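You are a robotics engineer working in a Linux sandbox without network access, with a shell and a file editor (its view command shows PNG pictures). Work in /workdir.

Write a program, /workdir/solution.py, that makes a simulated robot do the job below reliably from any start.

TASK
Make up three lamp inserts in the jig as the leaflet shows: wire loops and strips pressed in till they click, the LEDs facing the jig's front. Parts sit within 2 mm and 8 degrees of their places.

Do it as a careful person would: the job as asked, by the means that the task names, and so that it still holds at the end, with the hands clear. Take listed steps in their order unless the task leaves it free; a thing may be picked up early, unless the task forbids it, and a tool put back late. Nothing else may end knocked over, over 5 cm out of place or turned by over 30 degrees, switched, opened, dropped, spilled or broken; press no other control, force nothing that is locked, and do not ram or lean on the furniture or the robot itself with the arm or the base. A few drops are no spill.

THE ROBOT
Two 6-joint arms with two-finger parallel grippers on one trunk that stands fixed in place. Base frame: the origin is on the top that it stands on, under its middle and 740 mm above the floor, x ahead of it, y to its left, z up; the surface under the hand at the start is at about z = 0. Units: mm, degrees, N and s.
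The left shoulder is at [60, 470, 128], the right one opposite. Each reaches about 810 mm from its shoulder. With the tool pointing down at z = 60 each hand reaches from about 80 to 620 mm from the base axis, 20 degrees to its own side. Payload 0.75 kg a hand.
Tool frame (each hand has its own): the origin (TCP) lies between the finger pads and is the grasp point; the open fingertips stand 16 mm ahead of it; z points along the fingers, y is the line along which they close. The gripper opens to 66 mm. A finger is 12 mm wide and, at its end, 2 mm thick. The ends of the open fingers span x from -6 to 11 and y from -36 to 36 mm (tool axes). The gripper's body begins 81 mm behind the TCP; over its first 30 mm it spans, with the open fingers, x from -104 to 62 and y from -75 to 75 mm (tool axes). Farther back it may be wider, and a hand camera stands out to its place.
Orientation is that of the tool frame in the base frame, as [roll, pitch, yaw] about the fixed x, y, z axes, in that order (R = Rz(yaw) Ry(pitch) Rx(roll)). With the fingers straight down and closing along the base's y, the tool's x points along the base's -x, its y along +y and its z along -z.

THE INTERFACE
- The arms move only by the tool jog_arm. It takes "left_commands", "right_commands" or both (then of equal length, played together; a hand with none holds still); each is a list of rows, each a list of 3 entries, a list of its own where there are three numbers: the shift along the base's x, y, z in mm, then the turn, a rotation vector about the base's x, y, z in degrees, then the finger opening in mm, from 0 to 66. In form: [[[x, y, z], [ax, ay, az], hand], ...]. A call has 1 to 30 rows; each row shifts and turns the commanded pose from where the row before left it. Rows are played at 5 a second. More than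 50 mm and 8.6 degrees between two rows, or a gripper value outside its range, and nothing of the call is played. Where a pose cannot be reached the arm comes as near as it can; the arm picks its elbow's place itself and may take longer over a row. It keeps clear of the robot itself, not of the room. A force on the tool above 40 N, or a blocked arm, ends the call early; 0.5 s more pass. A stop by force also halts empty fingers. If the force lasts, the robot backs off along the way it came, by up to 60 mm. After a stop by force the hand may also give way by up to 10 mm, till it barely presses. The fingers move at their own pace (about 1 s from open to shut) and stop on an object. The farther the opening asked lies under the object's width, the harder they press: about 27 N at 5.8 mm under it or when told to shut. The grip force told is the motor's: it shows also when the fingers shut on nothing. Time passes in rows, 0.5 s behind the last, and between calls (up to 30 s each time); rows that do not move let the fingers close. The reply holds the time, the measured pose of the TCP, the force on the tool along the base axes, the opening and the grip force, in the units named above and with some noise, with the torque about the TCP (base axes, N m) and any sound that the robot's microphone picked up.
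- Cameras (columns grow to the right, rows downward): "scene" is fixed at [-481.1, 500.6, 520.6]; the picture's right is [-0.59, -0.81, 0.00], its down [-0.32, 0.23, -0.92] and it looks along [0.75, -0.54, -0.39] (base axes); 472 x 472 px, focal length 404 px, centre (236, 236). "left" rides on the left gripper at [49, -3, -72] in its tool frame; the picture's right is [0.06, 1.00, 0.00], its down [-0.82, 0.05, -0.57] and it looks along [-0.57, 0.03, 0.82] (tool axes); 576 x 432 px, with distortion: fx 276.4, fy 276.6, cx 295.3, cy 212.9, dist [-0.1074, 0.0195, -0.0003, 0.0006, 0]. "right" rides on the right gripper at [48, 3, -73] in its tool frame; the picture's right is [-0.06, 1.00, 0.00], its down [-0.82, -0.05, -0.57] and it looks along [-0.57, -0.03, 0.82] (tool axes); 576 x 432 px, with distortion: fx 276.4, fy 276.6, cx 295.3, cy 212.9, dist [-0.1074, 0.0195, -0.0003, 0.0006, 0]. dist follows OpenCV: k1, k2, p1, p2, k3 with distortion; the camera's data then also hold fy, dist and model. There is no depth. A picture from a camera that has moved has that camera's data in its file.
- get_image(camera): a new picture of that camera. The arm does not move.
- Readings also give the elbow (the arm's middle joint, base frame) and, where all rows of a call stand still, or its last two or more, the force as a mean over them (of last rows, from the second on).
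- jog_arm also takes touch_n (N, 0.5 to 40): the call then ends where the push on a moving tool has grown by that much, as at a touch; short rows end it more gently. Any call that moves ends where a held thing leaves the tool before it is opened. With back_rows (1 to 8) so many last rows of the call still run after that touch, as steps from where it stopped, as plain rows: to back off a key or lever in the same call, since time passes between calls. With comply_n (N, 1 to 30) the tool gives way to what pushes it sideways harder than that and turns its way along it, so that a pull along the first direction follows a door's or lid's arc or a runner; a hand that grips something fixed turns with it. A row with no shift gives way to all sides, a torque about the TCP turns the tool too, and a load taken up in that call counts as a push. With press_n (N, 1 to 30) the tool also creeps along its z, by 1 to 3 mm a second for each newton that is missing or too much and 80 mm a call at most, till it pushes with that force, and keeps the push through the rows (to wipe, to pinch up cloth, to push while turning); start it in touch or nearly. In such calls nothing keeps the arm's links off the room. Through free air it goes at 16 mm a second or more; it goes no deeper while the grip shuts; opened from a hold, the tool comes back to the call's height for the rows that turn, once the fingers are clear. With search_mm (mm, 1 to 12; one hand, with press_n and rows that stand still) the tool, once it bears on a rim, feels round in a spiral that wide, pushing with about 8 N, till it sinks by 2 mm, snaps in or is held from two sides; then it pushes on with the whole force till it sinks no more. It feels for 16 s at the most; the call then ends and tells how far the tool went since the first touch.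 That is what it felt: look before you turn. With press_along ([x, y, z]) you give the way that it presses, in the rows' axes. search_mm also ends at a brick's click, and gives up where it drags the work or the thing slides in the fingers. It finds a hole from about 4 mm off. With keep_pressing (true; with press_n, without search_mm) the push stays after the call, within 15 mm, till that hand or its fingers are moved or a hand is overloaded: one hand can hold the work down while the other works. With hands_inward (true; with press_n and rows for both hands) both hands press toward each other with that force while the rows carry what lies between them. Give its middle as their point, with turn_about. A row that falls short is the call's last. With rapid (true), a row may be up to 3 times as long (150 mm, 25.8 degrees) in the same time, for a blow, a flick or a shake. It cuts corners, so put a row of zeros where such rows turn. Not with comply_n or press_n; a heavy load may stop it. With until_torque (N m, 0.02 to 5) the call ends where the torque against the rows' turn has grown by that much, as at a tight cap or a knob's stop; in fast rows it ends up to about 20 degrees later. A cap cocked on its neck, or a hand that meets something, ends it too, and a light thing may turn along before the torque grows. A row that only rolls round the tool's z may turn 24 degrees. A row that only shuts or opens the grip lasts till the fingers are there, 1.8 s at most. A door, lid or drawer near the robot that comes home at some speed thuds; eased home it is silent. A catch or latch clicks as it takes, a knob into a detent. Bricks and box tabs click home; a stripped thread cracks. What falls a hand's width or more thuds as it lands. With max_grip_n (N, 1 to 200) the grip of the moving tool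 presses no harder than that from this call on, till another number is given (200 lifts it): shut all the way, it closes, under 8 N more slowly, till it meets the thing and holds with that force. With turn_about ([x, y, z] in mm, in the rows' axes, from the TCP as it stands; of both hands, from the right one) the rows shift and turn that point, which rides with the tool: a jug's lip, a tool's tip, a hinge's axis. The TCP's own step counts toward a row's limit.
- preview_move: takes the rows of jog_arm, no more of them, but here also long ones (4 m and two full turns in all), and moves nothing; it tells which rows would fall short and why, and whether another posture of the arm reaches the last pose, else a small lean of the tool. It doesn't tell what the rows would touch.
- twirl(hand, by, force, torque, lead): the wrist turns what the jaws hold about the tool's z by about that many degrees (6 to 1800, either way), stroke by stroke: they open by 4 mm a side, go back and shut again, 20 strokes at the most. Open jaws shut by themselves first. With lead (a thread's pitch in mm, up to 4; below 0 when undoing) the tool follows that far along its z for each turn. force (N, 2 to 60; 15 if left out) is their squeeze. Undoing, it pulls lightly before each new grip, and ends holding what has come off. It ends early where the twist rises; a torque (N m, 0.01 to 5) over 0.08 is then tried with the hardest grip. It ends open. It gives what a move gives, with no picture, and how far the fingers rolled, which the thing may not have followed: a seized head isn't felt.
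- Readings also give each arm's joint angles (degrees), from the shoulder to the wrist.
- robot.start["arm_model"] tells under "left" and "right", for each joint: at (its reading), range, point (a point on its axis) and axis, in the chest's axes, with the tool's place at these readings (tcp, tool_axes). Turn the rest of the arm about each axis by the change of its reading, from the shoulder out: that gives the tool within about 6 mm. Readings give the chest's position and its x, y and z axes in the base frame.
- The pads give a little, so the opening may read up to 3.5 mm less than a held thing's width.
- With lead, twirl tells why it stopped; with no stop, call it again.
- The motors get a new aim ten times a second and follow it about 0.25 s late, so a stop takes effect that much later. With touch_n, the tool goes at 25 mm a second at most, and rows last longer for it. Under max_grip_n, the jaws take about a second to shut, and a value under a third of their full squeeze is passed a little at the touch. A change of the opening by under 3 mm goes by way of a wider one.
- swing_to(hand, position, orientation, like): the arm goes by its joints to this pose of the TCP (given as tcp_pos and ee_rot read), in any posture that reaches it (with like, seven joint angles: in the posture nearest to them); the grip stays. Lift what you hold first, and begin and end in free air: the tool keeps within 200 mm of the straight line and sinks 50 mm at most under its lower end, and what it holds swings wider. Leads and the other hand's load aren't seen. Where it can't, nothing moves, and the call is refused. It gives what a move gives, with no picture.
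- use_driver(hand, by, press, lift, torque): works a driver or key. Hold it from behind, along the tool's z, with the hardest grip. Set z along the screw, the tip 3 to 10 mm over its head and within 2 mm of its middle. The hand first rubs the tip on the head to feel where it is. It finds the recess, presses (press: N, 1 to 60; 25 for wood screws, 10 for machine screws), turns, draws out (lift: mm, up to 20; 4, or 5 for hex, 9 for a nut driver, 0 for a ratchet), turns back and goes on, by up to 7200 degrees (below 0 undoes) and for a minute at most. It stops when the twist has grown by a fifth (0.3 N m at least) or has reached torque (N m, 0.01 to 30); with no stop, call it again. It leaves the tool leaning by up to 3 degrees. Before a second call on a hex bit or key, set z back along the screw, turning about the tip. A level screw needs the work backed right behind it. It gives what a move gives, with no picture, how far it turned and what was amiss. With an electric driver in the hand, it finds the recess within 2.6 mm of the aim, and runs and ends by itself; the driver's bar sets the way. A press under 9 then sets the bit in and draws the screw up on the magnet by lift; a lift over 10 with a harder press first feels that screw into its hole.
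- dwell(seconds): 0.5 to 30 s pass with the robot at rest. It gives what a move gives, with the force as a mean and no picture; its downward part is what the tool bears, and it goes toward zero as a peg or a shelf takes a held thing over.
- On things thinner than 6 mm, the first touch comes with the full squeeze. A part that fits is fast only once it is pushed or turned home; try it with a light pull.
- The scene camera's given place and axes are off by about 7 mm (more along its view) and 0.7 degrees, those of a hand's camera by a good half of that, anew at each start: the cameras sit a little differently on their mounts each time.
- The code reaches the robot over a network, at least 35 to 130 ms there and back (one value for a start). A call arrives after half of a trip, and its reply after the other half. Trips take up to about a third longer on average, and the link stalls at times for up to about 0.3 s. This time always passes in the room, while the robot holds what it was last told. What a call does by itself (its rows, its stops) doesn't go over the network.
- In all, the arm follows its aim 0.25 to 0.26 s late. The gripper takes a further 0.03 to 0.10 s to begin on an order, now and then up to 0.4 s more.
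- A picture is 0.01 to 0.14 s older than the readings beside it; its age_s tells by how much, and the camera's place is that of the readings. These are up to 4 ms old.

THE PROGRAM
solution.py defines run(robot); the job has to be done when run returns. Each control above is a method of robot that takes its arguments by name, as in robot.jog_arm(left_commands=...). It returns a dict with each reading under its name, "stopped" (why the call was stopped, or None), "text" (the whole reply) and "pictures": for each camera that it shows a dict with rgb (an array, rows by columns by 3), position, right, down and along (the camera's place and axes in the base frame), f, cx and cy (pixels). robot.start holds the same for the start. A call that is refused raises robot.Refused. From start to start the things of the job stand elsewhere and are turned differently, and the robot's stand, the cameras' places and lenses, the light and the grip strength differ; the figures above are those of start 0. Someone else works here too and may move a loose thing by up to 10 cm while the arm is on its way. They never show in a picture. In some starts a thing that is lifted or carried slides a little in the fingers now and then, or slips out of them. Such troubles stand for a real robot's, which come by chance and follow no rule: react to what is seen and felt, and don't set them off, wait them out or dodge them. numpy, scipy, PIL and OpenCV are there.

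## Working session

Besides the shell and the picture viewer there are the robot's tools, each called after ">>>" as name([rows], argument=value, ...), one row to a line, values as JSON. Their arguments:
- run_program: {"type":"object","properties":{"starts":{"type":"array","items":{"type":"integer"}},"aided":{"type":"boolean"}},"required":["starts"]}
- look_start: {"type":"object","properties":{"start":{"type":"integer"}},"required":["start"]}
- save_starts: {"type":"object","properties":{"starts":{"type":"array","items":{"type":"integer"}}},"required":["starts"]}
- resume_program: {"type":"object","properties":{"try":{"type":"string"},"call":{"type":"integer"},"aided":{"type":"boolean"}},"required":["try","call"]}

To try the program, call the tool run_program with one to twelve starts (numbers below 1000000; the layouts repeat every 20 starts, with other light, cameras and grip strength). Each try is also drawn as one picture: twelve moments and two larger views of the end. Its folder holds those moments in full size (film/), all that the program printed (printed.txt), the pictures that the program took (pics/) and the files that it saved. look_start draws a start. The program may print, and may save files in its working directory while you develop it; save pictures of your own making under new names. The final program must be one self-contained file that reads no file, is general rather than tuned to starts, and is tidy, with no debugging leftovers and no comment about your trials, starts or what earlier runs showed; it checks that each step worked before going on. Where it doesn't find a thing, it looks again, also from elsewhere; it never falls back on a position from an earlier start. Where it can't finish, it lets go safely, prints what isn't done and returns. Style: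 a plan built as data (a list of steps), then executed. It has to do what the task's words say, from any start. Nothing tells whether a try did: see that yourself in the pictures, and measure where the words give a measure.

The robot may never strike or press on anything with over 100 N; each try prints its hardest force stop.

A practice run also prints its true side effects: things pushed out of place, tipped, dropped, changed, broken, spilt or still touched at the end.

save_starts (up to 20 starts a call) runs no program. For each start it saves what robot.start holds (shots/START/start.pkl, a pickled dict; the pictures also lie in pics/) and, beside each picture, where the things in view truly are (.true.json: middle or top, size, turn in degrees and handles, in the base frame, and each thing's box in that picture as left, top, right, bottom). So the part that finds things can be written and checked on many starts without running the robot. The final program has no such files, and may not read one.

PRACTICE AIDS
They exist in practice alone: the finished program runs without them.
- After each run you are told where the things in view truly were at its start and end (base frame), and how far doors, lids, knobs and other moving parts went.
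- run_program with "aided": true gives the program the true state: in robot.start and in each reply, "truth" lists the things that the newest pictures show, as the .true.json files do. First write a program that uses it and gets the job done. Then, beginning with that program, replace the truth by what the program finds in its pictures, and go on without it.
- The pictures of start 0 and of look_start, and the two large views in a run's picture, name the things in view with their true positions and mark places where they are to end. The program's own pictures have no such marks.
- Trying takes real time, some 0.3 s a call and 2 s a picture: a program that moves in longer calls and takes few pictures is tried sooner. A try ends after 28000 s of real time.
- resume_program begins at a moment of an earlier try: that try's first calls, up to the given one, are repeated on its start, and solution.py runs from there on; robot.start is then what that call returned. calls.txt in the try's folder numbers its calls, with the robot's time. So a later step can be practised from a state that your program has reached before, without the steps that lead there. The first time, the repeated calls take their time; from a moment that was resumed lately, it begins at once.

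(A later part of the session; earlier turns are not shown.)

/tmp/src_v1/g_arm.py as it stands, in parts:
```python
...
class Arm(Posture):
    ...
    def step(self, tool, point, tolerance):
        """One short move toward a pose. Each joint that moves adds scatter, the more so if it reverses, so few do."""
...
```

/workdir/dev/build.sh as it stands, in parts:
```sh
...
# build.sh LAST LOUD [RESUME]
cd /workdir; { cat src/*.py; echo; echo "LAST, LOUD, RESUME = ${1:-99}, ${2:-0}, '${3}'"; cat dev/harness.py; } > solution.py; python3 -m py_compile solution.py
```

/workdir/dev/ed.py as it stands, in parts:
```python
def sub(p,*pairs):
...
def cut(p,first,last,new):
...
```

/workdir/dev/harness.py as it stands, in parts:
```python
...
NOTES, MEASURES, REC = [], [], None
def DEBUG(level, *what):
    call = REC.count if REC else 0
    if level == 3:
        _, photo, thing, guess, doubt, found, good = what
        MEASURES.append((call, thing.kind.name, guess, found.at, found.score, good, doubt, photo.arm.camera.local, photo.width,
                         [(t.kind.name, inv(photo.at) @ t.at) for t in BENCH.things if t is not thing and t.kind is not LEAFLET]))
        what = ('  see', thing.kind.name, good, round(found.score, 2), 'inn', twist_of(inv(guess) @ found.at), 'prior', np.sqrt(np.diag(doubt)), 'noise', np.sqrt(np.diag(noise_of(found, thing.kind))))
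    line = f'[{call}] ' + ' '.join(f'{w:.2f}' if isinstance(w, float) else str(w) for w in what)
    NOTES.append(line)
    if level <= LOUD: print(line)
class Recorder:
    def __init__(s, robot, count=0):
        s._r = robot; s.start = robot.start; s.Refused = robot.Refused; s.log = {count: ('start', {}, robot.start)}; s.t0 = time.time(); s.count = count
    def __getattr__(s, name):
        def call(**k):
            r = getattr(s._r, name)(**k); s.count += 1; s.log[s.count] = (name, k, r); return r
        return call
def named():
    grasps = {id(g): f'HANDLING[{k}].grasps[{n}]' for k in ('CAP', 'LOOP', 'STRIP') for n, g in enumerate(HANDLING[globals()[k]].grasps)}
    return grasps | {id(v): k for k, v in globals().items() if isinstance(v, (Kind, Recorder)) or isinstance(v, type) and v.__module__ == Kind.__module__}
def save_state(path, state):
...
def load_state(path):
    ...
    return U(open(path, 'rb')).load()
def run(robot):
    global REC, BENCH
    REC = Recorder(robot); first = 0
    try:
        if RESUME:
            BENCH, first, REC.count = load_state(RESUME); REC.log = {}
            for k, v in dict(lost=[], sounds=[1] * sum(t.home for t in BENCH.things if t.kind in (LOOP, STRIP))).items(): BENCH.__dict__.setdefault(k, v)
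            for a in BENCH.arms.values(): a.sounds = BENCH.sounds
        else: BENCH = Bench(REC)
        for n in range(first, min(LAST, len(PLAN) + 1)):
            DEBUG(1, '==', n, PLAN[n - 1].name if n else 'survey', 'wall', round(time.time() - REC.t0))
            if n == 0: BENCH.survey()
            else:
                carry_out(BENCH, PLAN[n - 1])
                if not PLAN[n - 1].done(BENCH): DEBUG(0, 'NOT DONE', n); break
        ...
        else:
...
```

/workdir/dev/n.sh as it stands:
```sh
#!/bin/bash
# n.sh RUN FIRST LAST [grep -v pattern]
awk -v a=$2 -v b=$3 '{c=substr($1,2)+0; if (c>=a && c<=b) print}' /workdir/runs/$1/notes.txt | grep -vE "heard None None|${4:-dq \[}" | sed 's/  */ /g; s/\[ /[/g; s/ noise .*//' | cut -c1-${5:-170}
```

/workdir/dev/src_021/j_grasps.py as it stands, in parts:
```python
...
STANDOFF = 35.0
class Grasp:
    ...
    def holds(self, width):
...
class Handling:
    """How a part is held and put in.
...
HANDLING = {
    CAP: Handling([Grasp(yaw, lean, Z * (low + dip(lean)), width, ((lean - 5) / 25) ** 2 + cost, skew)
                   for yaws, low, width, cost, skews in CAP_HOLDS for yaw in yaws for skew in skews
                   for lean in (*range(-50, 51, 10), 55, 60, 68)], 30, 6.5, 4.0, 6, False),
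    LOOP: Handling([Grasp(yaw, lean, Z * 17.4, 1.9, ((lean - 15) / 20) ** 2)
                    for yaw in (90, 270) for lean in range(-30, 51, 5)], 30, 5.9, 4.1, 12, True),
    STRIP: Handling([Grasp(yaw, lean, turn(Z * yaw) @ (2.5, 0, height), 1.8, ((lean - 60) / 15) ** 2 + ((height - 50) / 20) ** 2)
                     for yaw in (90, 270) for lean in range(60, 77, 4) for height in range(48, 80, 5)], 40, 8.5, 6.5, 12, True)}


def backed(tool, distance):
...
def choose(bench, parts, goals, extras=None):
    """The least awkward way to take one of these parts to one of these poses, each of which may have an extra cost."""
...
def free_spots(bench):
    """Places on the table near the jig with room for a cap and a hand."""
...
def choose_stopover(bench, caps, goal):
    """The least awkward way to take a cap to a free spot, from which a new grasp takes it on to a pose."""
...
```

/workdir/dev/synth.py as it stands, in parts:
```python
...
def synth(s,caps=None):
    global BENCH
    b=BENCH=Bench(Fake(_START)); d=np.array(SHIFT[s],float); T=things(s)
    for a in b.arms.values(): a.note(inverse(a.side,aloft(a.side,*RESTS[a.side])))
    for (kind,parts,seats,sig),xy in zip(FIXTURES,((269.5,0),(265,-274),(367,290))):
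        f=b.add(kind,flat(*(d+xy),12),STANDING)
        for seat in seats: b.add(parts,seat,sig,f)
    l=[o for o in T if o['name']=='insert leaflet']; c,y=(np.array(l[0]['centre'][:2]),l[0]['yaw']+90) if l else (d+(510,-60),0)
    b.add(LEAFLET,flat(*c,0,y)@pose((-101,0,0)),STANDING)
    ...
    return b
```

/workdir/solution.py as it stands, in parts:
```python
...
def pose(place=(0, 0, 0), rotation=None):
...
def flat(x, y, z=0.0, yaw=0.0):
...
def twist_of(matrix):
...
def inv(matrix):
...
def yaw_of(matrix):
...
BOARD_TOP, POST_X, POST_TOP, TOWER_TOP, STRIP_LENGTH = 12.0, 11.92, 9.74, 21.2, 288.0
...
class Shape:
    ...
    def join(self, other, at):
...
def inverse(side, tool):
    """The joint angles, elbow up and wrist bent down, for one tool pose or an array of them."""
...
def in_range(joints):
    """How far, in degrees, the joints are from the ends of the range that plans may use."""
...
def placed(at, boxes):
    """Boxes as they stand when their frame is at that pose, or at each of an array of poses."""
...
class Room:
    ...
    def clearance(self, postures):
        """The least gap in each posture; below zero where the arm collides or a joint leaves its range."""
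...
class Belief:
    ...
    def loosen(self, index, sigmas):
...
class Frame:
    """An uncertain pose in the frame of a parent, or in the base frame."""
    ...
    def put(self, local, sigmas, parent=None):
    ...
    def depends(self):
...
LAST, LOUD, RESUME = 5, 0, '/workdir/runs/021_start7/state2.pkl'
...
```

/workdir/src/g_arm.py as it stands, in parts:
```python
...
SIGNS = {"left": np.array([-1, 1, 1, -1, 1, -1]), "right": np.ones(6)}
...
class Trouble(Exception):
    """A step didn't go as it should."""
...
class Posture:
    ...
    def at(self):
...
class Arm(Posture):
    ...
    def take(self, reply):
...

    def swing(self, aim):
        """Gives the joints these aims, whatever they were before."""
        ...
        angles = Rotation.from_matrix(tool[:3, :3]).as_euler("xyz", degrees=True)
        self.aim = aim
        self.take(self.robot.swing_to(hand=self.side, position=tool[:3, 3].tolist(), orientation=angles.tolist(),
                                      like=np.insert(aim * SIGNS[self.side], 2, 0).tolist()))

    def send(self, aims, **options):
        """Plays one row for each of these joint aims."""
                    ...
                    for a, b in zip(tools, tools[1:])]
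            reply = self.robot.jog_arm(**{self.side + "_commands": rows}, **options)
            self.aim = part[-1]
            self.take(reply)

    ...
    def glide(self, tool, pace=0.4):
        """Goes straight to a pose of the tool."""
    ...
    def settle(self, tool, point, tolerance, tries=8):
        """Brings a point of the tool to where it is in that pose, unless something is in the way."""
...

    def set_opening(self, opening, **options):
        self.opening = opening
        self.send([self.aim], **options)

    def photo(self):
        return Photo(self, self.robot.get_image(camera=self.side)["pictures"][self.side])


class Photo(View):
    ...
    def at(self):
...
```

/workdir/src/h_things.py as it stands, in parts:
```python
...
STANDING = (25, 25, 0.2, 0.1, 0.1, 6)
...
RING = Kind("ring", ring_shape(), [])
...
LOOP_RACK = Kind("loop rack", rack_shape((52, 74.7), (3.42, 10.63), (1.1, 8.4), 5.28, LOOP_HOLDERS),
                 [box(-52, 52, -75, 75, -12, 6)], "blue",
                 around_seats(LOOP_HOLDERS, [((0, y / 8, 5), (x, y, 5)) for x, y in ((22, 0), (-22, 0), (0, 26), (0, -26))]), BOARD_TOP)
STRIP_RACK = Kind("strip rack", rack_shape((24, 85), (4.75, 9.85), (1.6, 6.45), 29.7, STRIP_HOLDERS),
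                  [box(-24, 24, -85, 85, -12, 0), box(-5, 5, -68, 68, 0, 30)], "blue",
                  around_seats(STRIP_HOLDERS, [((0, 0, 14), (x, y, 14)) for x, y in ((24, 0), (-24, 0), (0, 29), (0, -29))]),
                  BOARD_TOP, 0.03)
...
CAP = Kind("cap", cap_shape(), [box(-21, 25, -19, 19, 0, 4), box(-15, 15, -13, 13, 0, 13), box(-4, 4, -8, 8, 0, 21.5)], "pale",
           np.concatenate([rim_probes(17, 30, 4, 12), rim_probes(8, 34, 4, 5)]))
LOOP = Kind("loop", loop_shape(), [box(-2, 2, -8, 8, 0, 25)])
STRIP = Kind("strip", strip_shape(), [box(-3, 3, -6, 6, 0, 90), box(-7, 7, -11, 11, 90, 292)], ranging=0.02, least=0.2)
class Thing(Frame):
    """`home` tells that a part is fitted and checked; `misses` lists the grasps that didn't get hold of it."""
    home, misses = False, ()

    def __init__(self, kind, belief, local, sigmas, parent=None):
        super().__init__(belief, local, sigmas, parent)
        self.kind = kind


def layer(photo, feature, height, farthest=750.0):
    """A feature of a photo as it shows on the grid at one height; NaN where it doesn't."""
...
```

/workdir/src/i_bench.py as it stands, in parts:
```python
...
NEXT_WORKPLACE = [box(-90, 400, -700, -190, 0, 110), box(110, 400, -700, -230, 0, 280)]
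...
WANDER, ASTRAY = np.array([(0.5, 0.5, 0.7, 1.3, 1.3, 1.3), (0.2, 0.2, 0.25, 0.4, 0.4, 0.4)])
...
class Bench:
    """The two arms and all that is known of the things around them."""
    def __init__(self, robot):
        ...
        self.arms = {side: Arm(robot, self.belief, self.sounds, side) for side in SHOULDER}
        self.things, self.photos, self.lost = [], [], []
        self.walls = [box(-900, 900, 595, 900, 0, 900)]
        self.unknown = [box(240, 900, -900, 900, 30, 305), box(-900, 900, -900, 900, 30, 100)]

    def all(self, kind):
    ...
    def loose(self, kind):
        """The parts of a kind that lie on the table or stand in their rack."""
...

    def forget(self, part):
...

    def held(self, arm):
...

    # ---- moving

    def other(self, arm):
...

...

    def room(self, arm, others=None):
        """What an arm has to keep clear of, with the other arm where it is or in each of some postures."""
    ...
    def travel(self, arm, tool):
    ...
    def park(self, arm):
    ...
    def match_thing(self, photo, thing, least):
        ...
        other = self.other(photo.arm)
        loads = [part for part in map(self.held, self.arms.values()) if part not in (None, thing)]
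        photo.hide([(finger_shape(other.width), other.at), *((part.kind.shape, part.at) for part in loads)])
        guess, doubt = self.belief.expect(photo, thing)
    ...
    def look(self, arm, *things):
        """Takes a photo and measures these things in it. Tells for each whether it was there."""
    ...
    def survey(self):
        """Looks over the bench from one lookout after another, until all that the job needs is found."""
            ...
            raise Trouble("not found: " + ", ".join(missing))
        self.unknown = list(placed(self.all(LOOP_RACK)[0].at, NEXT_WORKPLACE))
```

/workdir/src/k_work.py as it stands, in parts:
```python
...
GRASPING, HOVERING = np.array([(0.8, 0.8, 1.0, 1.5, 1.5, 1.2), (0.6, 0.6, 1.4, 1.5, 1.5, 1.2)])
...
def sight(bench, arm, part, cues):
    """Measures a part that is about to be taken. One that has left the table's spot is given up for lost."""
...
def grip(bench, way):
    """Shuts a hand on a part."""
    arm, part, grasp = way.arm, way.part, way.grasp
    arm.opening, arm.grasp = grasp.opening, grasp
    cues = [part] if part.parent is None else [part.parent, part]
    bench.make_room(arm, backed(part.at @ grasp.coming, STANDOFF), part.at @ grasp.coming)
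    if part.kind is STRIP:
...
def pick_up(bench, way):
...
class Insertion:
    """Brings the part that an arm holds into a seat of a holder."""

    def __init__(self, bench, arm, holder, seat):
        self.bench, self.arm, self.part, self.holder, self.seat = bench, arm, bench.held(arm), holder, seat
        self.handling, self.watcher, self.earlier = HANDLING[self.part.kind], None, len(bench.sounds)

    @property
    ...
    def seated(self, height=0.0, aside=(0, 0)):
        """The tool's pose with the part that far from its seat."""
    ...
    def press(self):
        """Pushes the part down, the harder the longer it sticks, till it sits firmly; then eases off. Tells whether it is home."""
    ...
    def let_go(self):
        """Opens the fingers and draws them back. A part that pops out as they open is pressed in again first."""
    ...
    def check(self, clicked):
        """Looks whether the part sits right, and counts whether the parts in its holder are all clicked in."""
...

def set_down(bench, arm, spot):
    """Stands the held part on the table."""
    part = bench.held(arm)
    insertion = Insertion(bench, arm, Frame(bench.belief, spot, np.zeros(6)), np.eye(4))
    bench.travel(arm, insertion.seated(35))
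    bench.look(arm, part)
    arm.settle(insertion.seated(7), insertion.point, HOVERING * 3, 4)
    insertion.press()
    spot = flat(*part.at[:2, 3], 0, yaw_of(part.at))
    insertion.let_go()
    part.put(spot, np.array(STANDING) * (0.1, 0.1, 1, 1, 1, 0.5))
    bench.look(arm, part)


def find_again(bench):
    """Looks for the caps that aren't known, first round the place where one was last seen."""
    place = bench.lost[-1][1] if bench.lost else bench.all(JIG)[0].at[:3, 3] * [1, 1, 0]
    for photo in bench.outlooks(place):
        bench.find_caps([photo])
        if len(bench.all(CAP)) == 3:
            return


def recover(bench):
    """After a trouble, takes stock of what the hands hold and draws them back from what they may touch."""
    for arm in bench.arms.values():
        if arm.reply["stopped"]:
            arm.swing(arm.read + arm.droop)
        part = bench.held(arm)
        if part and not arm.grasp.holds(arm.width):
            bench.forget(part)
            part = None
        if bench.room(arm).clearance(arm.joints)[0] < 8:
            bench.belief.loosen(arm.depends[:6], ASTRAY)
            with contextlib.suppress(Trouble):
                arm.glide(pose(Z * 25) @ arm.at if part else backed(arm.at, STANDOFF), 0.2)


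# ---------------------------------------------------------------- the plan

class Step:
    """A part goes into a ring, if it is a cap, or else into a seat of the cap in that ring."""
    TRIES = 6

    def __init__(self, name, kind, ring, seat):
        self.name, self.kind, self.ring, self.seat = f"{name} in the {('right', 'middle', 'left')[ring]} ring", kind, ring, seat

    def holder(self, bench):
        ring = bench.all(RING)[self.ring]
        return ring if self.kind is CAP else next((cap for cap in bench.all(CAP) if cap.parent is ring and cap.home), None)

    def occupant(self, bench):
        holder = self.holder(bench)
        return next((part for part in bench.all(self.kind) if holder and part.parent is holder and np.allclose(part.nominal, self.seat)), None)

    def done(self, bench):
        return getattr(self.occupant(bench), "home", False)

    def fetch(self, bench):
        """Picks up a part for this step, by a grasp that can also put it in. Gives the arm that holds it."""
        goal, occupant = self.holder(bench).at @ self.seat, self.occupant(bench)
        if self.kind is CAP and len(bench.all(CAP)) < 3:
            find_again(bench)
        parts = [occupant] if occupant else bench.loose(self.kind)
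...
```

```bash
cd /workdir; dev/n.sh 026_start7 48 170 'dq \[|step \[|settled|press|see loop rack' 130 | sed 's/prior.*//' | head -70
```

```text
[49] shut 5.20 20.40 [0.07 0.52 -0.2 -0.27 -0.37 0.04]
[52] see cap True 0.82 inn [0.05 1.01 1.02 0.59 -0.17 0.03] 
[52] see jig False 0.00 inn [0. 0. 0. 0. 0. 0.] 
[52] see jig False 0.00 inn [0. 0. 0. 0. 0. 0.] 
[52] see ring True 0.84 inn [1.66 1.59 1.02 0.28 -0.04 -0.62] 
[52] doubt [True False True] [0.34 0.31 0.77 0.59 0.49 0.61] pinch [0.78 0.01 -0.79 -0.14 0.64 -0.02]
[55] see cap True 0.84 inn [0.03 0.07 0.01 0.3 -0.3 -0.03] 
[55] see ring True 0.87 inn [-0.38 -0.13 0.26 0.14 0.43 -2.59] 
[55] doubt [True True] [0.2 0.32 0.68 0.54 0.44 0.5 ] pinch [0.79 0. -0.81 -0.25 0.86 -0.01]
[62] eased [-0.61 0.24 -0.5 0.16 -0.14 -0.17] False [-1.2, 0.4, 0.8]
[65] see ring True 0.81 inn [-0.12 0.22 0. 0.46 -0.07 -0.2 ] 
[65] see cap True 0.78 inn [-0.38 0.52 0.67 0.22 -0.71 0.34] 
[65] seated False [True] [-0.27 0.25 0.09 0.11 -0.57 0.31]
[65] == 3 cap in the middle ring wall 45
[65] chosen cap 0.20 left [109.42 271.19 -0. ] 25.50 0.04
[67] see cap True 0.80 inn [-0.11 1.93 0.15 -0.19 0.4 0.7 ] 
[69] see cap True 0.75 inn [-0.06 0.36 0.04 -0.2 0.07 -0.08] 
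[72] shut 25.60 20.10 [-0.11 -0.71 -0.14 0.17 0.05 -0.24]
[75] see cap True 0.81 inn [0.12 0.01 0.11 -0.16 0.3 0.05] 
[75] see jig True 0.79 inn [0.13 -0.75 -1.01 -0.59 -0.01 0.46] 
[75] see ring True 0.85 inn [0.09 0.12 0.03 -0.09 0.26 0.07] 
[75] doubt [True True True] [0.31 0.27 0.53 0.42 0.54 0.49] pinch [-0.13 0.01 -0.1 0.11 0.29 -0.04]
[79] see cap True 0.85 inn [0.07 0.03 0.01 -0.01 -0.26 0. ] 
[79] see ring True 0.78 inn [0.2 0.25 0.16 0.04 0.15 0.33] 
[79] doubt [True True] [0.31 0.19 0.58 0.37 0.49 0.42] pinch [-0.17 0.02 -0.11 0.12 0.07 -0.04]
[88] eased [-0.24 0.32 -0.59 0.16 -1.05 -0.39] False [2.3, -4.2, 3.5]
[91] see ring True 0.75 inn [-0.28 -0.02 -0.25 -0.29 0.04 0.07] 
[91] see cap True 0.76 inn [-0.33 0.35 0.31 -0.01 -0.11 0.67] 
[91] seated False [True] [-0.17 0.27 0.04 -0.03 -0.11 0.62]
[91] == 4 back loop in the left ring wall 92
[91] chosen loop 0.44 right [292.87 -274.21 11.99] 1.90 0.25
[93] see loop True 0.93 inn [-0.08 -0.55 -0.18 0.35 3. 0.72] 
[95] see loop True 0.92 inn [-0.25 -0.03 -0.24 0.04 1.02 -0.72] 
[100] shut 1.60 20.10 [-0.19 0.5 -0.1 -0.19 0.21 -0.37]
[104] see loop True 0.79 inn [0.1 0.38 0.72 -0.79 -0.27 -0.2 ] 
[104] see jig True 0.75 inn [1.89 -2.17 -1.9 0.42 0.31 0. ] 
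[104] see cap True 0.72 inn [0.09 0.9 1.22 -0.55 0.42 -0.1 ] 
[104] doubt [True True True] [0.36 1.13 1.03 2.42 0.71 0.78] pinch [-0.11 0.01 -0.01 -0.05 -0.11 0.05]
[107] see loop True 0.86 inn [0.07 -0.23 0.46 -2.64 -0.03 -0.07] 
[107] see cap True 0.66 inn [0.01 0.37 0.17 -0.26 0.2 -0.21] 
[107] doubt [True True] [0.26 1.06 1.03 2.34 0.62 0.71] pinch [-0.1 0.02 0.04 -0.07 -0.47 0.07]
[112] heard snap None
[114] eased [-0.43 -0.84 0.02 0.06 0.38 -0.86] True [0.1, 1.2, 2.0]
[117] see cap True 0.71 inn [-0.53 -0.06 0.98 -0.16 -0.1 -0.23] 
[117] see loop True 0.88 inn [-0.17 0.01 0.04 -0.17 0.96 -0.02] 
[117] seated True [True] [-0.02 0. -0.01 -0.01 0.24 0.19]
```

```bash
cd /workdir; cat > /tmp/e.py <<'EOF'
exec(open('/workdir/dev/ed.py').read())
cut('src/k_work.py','def set_down','def find_again','''def set_down(bench, arm, spot):
    """Stands the held part on the table."""
    part = bench.held(arm)
    insertion = Insertion(bench, arm, Frame(bench.belief, spot, np.zeros(6)), np.eye(4), HANDLING[CAP])
    bench.travel(arm, insertion.seated(35))
    bench.look(arm, part)
    arm.settle(insertion.seated(7), insertion.point, HOVERING * 3, 4)
    insertion.press()
    spot = flat(*part.at[:2, 3], 0, yaw_of(part.at))
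    insertion.let_go()
    part.put(spot, np.array(STANDING) * (0.1, 0.1, 1, 1, 1, 0.5))
    sight(bench, arm, part, [part])


def put_back(bench, arm):
    """Frees a hand: a strip goes back into its rack, and any other part, or a strip that won't, onto a free spot."""
    part = bench.held(arm)
    if part.kind is STRIP:
        with contextlib.suppress(Trouble):
            insertion = Insertion(bench, arm, bench.all(STRIP_RACK)[0], part.slot, STOWING)
            insertion.run()
            return insertion.let_go()
    spots = np.array([flat(*place, yaw) for place in free_spots(bench) for yaw in range(0, 360, 30)])
    postures = inverse(arm.side, pose(Z * 15) @ spots @ inv(part.at) @ arm.at)
    ease = np.minimum(bench.room(arm, []).clearance(postures), in_range(postures))
    set_down(bench, arm, spots[np.argmax(np.minimum(ease, 12))])


''')
sub('src/k_work.py',
('''    def __init__(self, bench, arm, holder, seat):
        self.bench, self.arm, self.part, self.holder, self.seat = bench, arm, bench.held(arm), holder, seat
        self.handling, self.watcher, self.earlier = HANDLING[self.part.kind], None, len(bench.sounds)
''','''    def __init__(self, bench, arm, holder, seat, handling=None):
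        self.bench, self.arm, self.part, self.holder, self.seat = bench, arm, bench.held(arm), holder, seat
        self.handling, self.watcher, self.earlier = handling or HANDLING[self.part.kind], None, len(bench.sounds)
'''))
sub('src/j_grasps.py',('''40, 8.5, 6.5, 12, True)}
''','''40, 8.5, 6.5, 12, True)}
STOWING = Handling([], 40, 29.7, 27.0, 6, False)
'''))
sub('src/h_things.py',
('''    """`home` tells that a part is fitted and checked; `misses` lists the grasps that didn't get hold of it."""''',
'''    """`slot` is a part's place in its rack, `home` tells that it is fitted and checked, `misses` lists grasps that failed."""'''),
('''        self.kind = kind


def layer''','''        self.kind, self.slot = kind, local


def layer'''))
cut('src/k_work.py','def recover(bench)',None,'''def recover(bench):
    """After a trouble, takes stock of what the hands hold and draws them back from what they may touch."""
    for arm in bench.arms.values():
        with contextlib.suppress(Trouble):
            if arm.reply["stopped"]:
                arm.swing(arm.read + arm.droop)
        part = bench.held(arm)
        if part and not arm.grasp.holds(arm.width):
            bench.forget(part)
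            part = None
        if bench.room(arm).clearance(arm.joints)[0] < 8:
            bench.belief.loosen(arm.depends[:6], ASTRAY)
            with contextlib.suppress(Trouble):
                arm.glide(pose(Z * 25) @ arm.at if part else backed(arm.at, STANDOFF), 0.2)


def free_hands(bench):
    for arm in bench.loaded():
        try:
            put_back(bench, arm)
        except Trouble as trouble:
            print(f"putting back: {trouble}")
            DEBUG(1, "TROUBLE", trouble)
            recover(bench)


# ---------------------------------------------------------------- the plan

class Survey:
    name, tries = "find the jig, the racks and the leaflet", 2

    def ready(self, bench):
        return True

    def done(self, bench):
        return bench.surveyed

    def do(self, bench):
        bench.survey()


class Fit:
    """A part goes into a ring, if it is a cap, or else into a seat of the cap in that ring."""
    tries = 8

    def __init__(self, name, kind, ring, seat):
        self.name, self.kind, self.ring, self.seat = f"{name} in the {('right', 'middle', 'left')[ring]} ring", kind, ring, seat

    def holder(self, bench):
        ring = bench.all(RING)[self.ring]
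        return ring if self.kind is CAP else next((cap for cap in bench.all(CAP) if cap.parent is ring and cap.home), None)

    def occupant(self, bench):
        holder = self.holder(bench)
        return next((part for part in bench.all(self.kind) if part.parent is holder and np.allclose(part.nominal, self.seat)), None)

    def ready(self, bench):
        return bench.surveyed and self.holder(bench) is not None

    def done(self, bench):
        return self.ready(bench) and getattr(self.occupant(bench), "home", False)

    def fetch(self, bench):
        """Picks up a part for this step, by a grasp that can also put it in. Gives the arm that holds it."""
        goal, occupant = self.holder(bench).at @ self.seat, self.occupant(bench)
        if self.kind is CAP and len(bench.all(CAP)) < 3:
            find_again(bench)
        parts = [occupant] if occupant else bench.loose(self.kind)
        if not parts:
            raise Trouble(f"no {self.kind.name} is found")
        way = choose(bench, parts, [goal])
        if self.kind is CAP and way.cost > 12 and (stopover := choose_stopover(bench, parts, goal)).cost + 5 < way.cost:
            DEBUG(1, "stopover", stopover.cost, stopover.arm.side, stopover.part.at[:3, 3], stopover.goal[:3, 3], twist_of(stopover.grasp.coming))
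            pick_up(bench, stopover)
            set_down(bench, stopover.arm, stopover.goal)
            way = choose(bench, [stopover.part], [goal])
        DEBUG(1, "chosen", self.kind.name, way.cost, way.arm.side, way.part.at[:3, 3], way.grasp.width, way.grasp.cost)
        pick_up(bench, way)
        return way.arm

    def do(self, bench):
        holder, occupant = self.holder(bench), self.occupant(bench)
        if occupant and HANDLING[self.kind].clicks:
            way = choose(bench, [occupant], [holder.at @ self.seat])
            grip(bench, way)
            insertion = Insertion(bench, way.arm, holder, self.seat)
            insertion.press()
        else:
            holding = [arm for arm in bench.loaded() if bench.held(arm).kind is self.kind]
            insertion = Insertion(bench, holding[0] if holding else self.fetch(bench), holder, self.seat)
            insertion.run()
        insertion.check(insertion.let_go())


PLAN = ([Survey()]
        + [Fit("cap", CAP, ring, np.eye(4)) for ring in (0, 2, 1)]
        + [Fit(name, LOOP, ring, pose((x, 0, 3.8))) for ring in (2, 1, 0) for name, x in (("back loop", -POST_X), ("front loop", POST_X))]
        + [Fit("strip", STRIP, ring, pose((0, 0, 12.7))) for ring in (0, 1, 2)])


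def execute(bench, plan):
    """Always works on the first step that isn't done, so a step that has come undone is done again.

    A part that is still in the hand after every second trouble is put back, to be taken afresh.
    """
    tries = {step: step.tries for step in plan}
    while step := next((step for step in plan if tries[step] and step.ready(bench) and not step.done(bench)), None):
        DEBUG(1, "==", plan.index(step), step.name, bench)
        tries[step] -= 1
        try:
            step.do(bench)
        except Trouble as trouble:
            print(f"{step.name}: {trouble}")
            DEBUG(1, "TROUBLE", trouble)
            recover(bench)
            if tries[step] % 2 == 0:
                free_hands(bench)


def run(robot):
    bench = Bench(robot)
    execute(bench, PLAN)
    for arm in bench.arms.values():
        with contextlib.suppress(Trouble):
            bench.park(arm)
    undone = [step.name for step in PLAN if not step.done(bench)]
    print("Not done: " + "; ".join(undone) if undone else "All three inserts are made up.")
''')
sub('src/k_work.py',('''    arm, part, grasp = way.arm, way.part, way.grasp
''','''    arm, part, grasp = way.arm, way.part, way.grasp
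    if np.isinf(way.cost):
        raise Trouble(f"no hand can take the {part.kind.name} there")
'''))
sub('src/i_bench.py',
('''        self.things, self.photos, self.lost = [], [], []
''','''        self.things, self.photos, self.lost, self.surveyed = [], [], [], False
'''),
('''    # ---- moving
''','''    def loaded(self):
        return [arm for arm in self.arms.values() if self.held(arm)]

    # ---- moving
'''),
('''        loads = [part for part in map(self.held, self.arms.values()) if part not in (None, thing)]
''','''        loads = [part for part in map(self.held, self.loaded()) if part is not thing]
'''),
('''        self.unknown = list(placed(self.all(LOOP_RACK)[0].at, NEXT_WORKPLACE))
''','''        self.unknown, self.surveyed = list(placed(self.all(LOOP_RACK)[0].at, NEXT_WORKPLACE)), True
'''))
sub('src/g_arm.py',
('''    def swing(self, aim):''','''    def call(self, control, **arguments):
        try:
            return getattr(self.robot, control)(**arguments)
        except self.robot.Refused as refusal:
            raise Trouble(f"{control} was refused: {refusal}") from None

    def swing(self, aim):'''),
('''        self.aim = aim
        self.take(self.robot.swing_to(hand=self.side, position=tool[:3, 3].tolist(), orientation=angles.tolist(),
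                                      like=np.insert(aim * SIGNS[self.side], 2, 0).tolist()))
''','''        reply = self.call("swing_to", hand=self.side, position=tool[:3, 3].tolist(), orientation=angles.tolist(),
                          like=np.insert(aim * SIGNS[self.side], 2, 0).tolist())
        self.aim = aim
        self.take(reply)
'''),
('''    def send(self, aims, **options):''','''    def send(self, aims):'''),
('''self.robot.jog_arm(**{self.side + "_commands": rows}, **options)''','''self.call("jog_arm", **{self.side + "_commands": rows})'''),
('''    def set_opening(self, opening, **options):
        self.opening = opening
        self.send([self.aim], **options)''','''    def set_opening(self, opening):
        self.opening = opening
        self.send([self.aim])'''),
('''self.robot.get_image(camera=self.side)''','''self.call("get_image", camera=self.side)'''))
sub('dev/harness.py',
('''    call = REC.count if REC else 0
''','''    global BENCH
    call = REC.count if REC else 0
    if what[0] == '==':
        BENCH = what[-1]; what = what[:-1] + ('wall', round(time.time() - REC.t0))
        if what[1] >= LAST: raise Enough()
        if what[1] and not os.path.exists(f'state{what[1]}.pkl'): save_state(f'state{what[1]}.pkl', (BENCH, what[1], REC.count))
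'''),
('class Recorder:','class Enough(Exception): pass\nclass Recorder:'))
cut('dev/harness.py','def run(robot):',None,'''real_run, RealBench = run, Bench
def resumed(robot):
    global BENCH
    BENCH, first, REC.count = load_state(RESUME); REC.log = {}
    for k, v in dict(lost=[], surveyed=True, sounds=[1] * sum(t.home for t in BENCH.things if t.kind in (LOOP, STRIP))).items(): BENCH.__dict__.setdefault(k, v)
    for a in BENCH.arms.values(): a.sounds = BENCH.sounds
    for t in BENCH.things: t.__dict__.setdefault('slot', t.nominal)
    return BENCH
def run(robot):
    global REC, Bench
    REC = Recorder(robot)
    try:
        if RESUME:
            b = resumed(robot); Bench = lambda robot: b
        (globals().get('experiment') or real_run)(REC)
    except Enough: pass
    except Exception: DEBUG(0, traceback.format_exc())
    pickle.dump((REC.log, MEASURES), open('log.pkl', 'wb')); open('notes.txt', 'w').write('\\n'.join(NOTES))
    print('calls', REC.count, 'pics', sum(n == 'get_image' for n, _, _ in REC.log.values()), 'wall', round(time.time() - REC.t0), 'cpu', round(time.process_time()))
''')
sub('dev/harness.py',("    return grasps | {id(v): k for k, v in globals().items() if isinstance(v, (Kind, Recorder))","    return grasps | {id(v): k for k, v in globals().items() if k != 'Bench' and isinstance(v, (Kind, Recorder))"),
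(" or isinstance(v, type) and v.__module__"," or k != 'Bench' and isinstance(v, type) and v.__module__"))
EOF
python3 /tmp/e.py; dev/build.sh 99 0; python3 - <<'EOF'
import re
s=open('/workdir/solution.py').read()
print(len(s.split('\n')))
EOF
```

```text
2036
```

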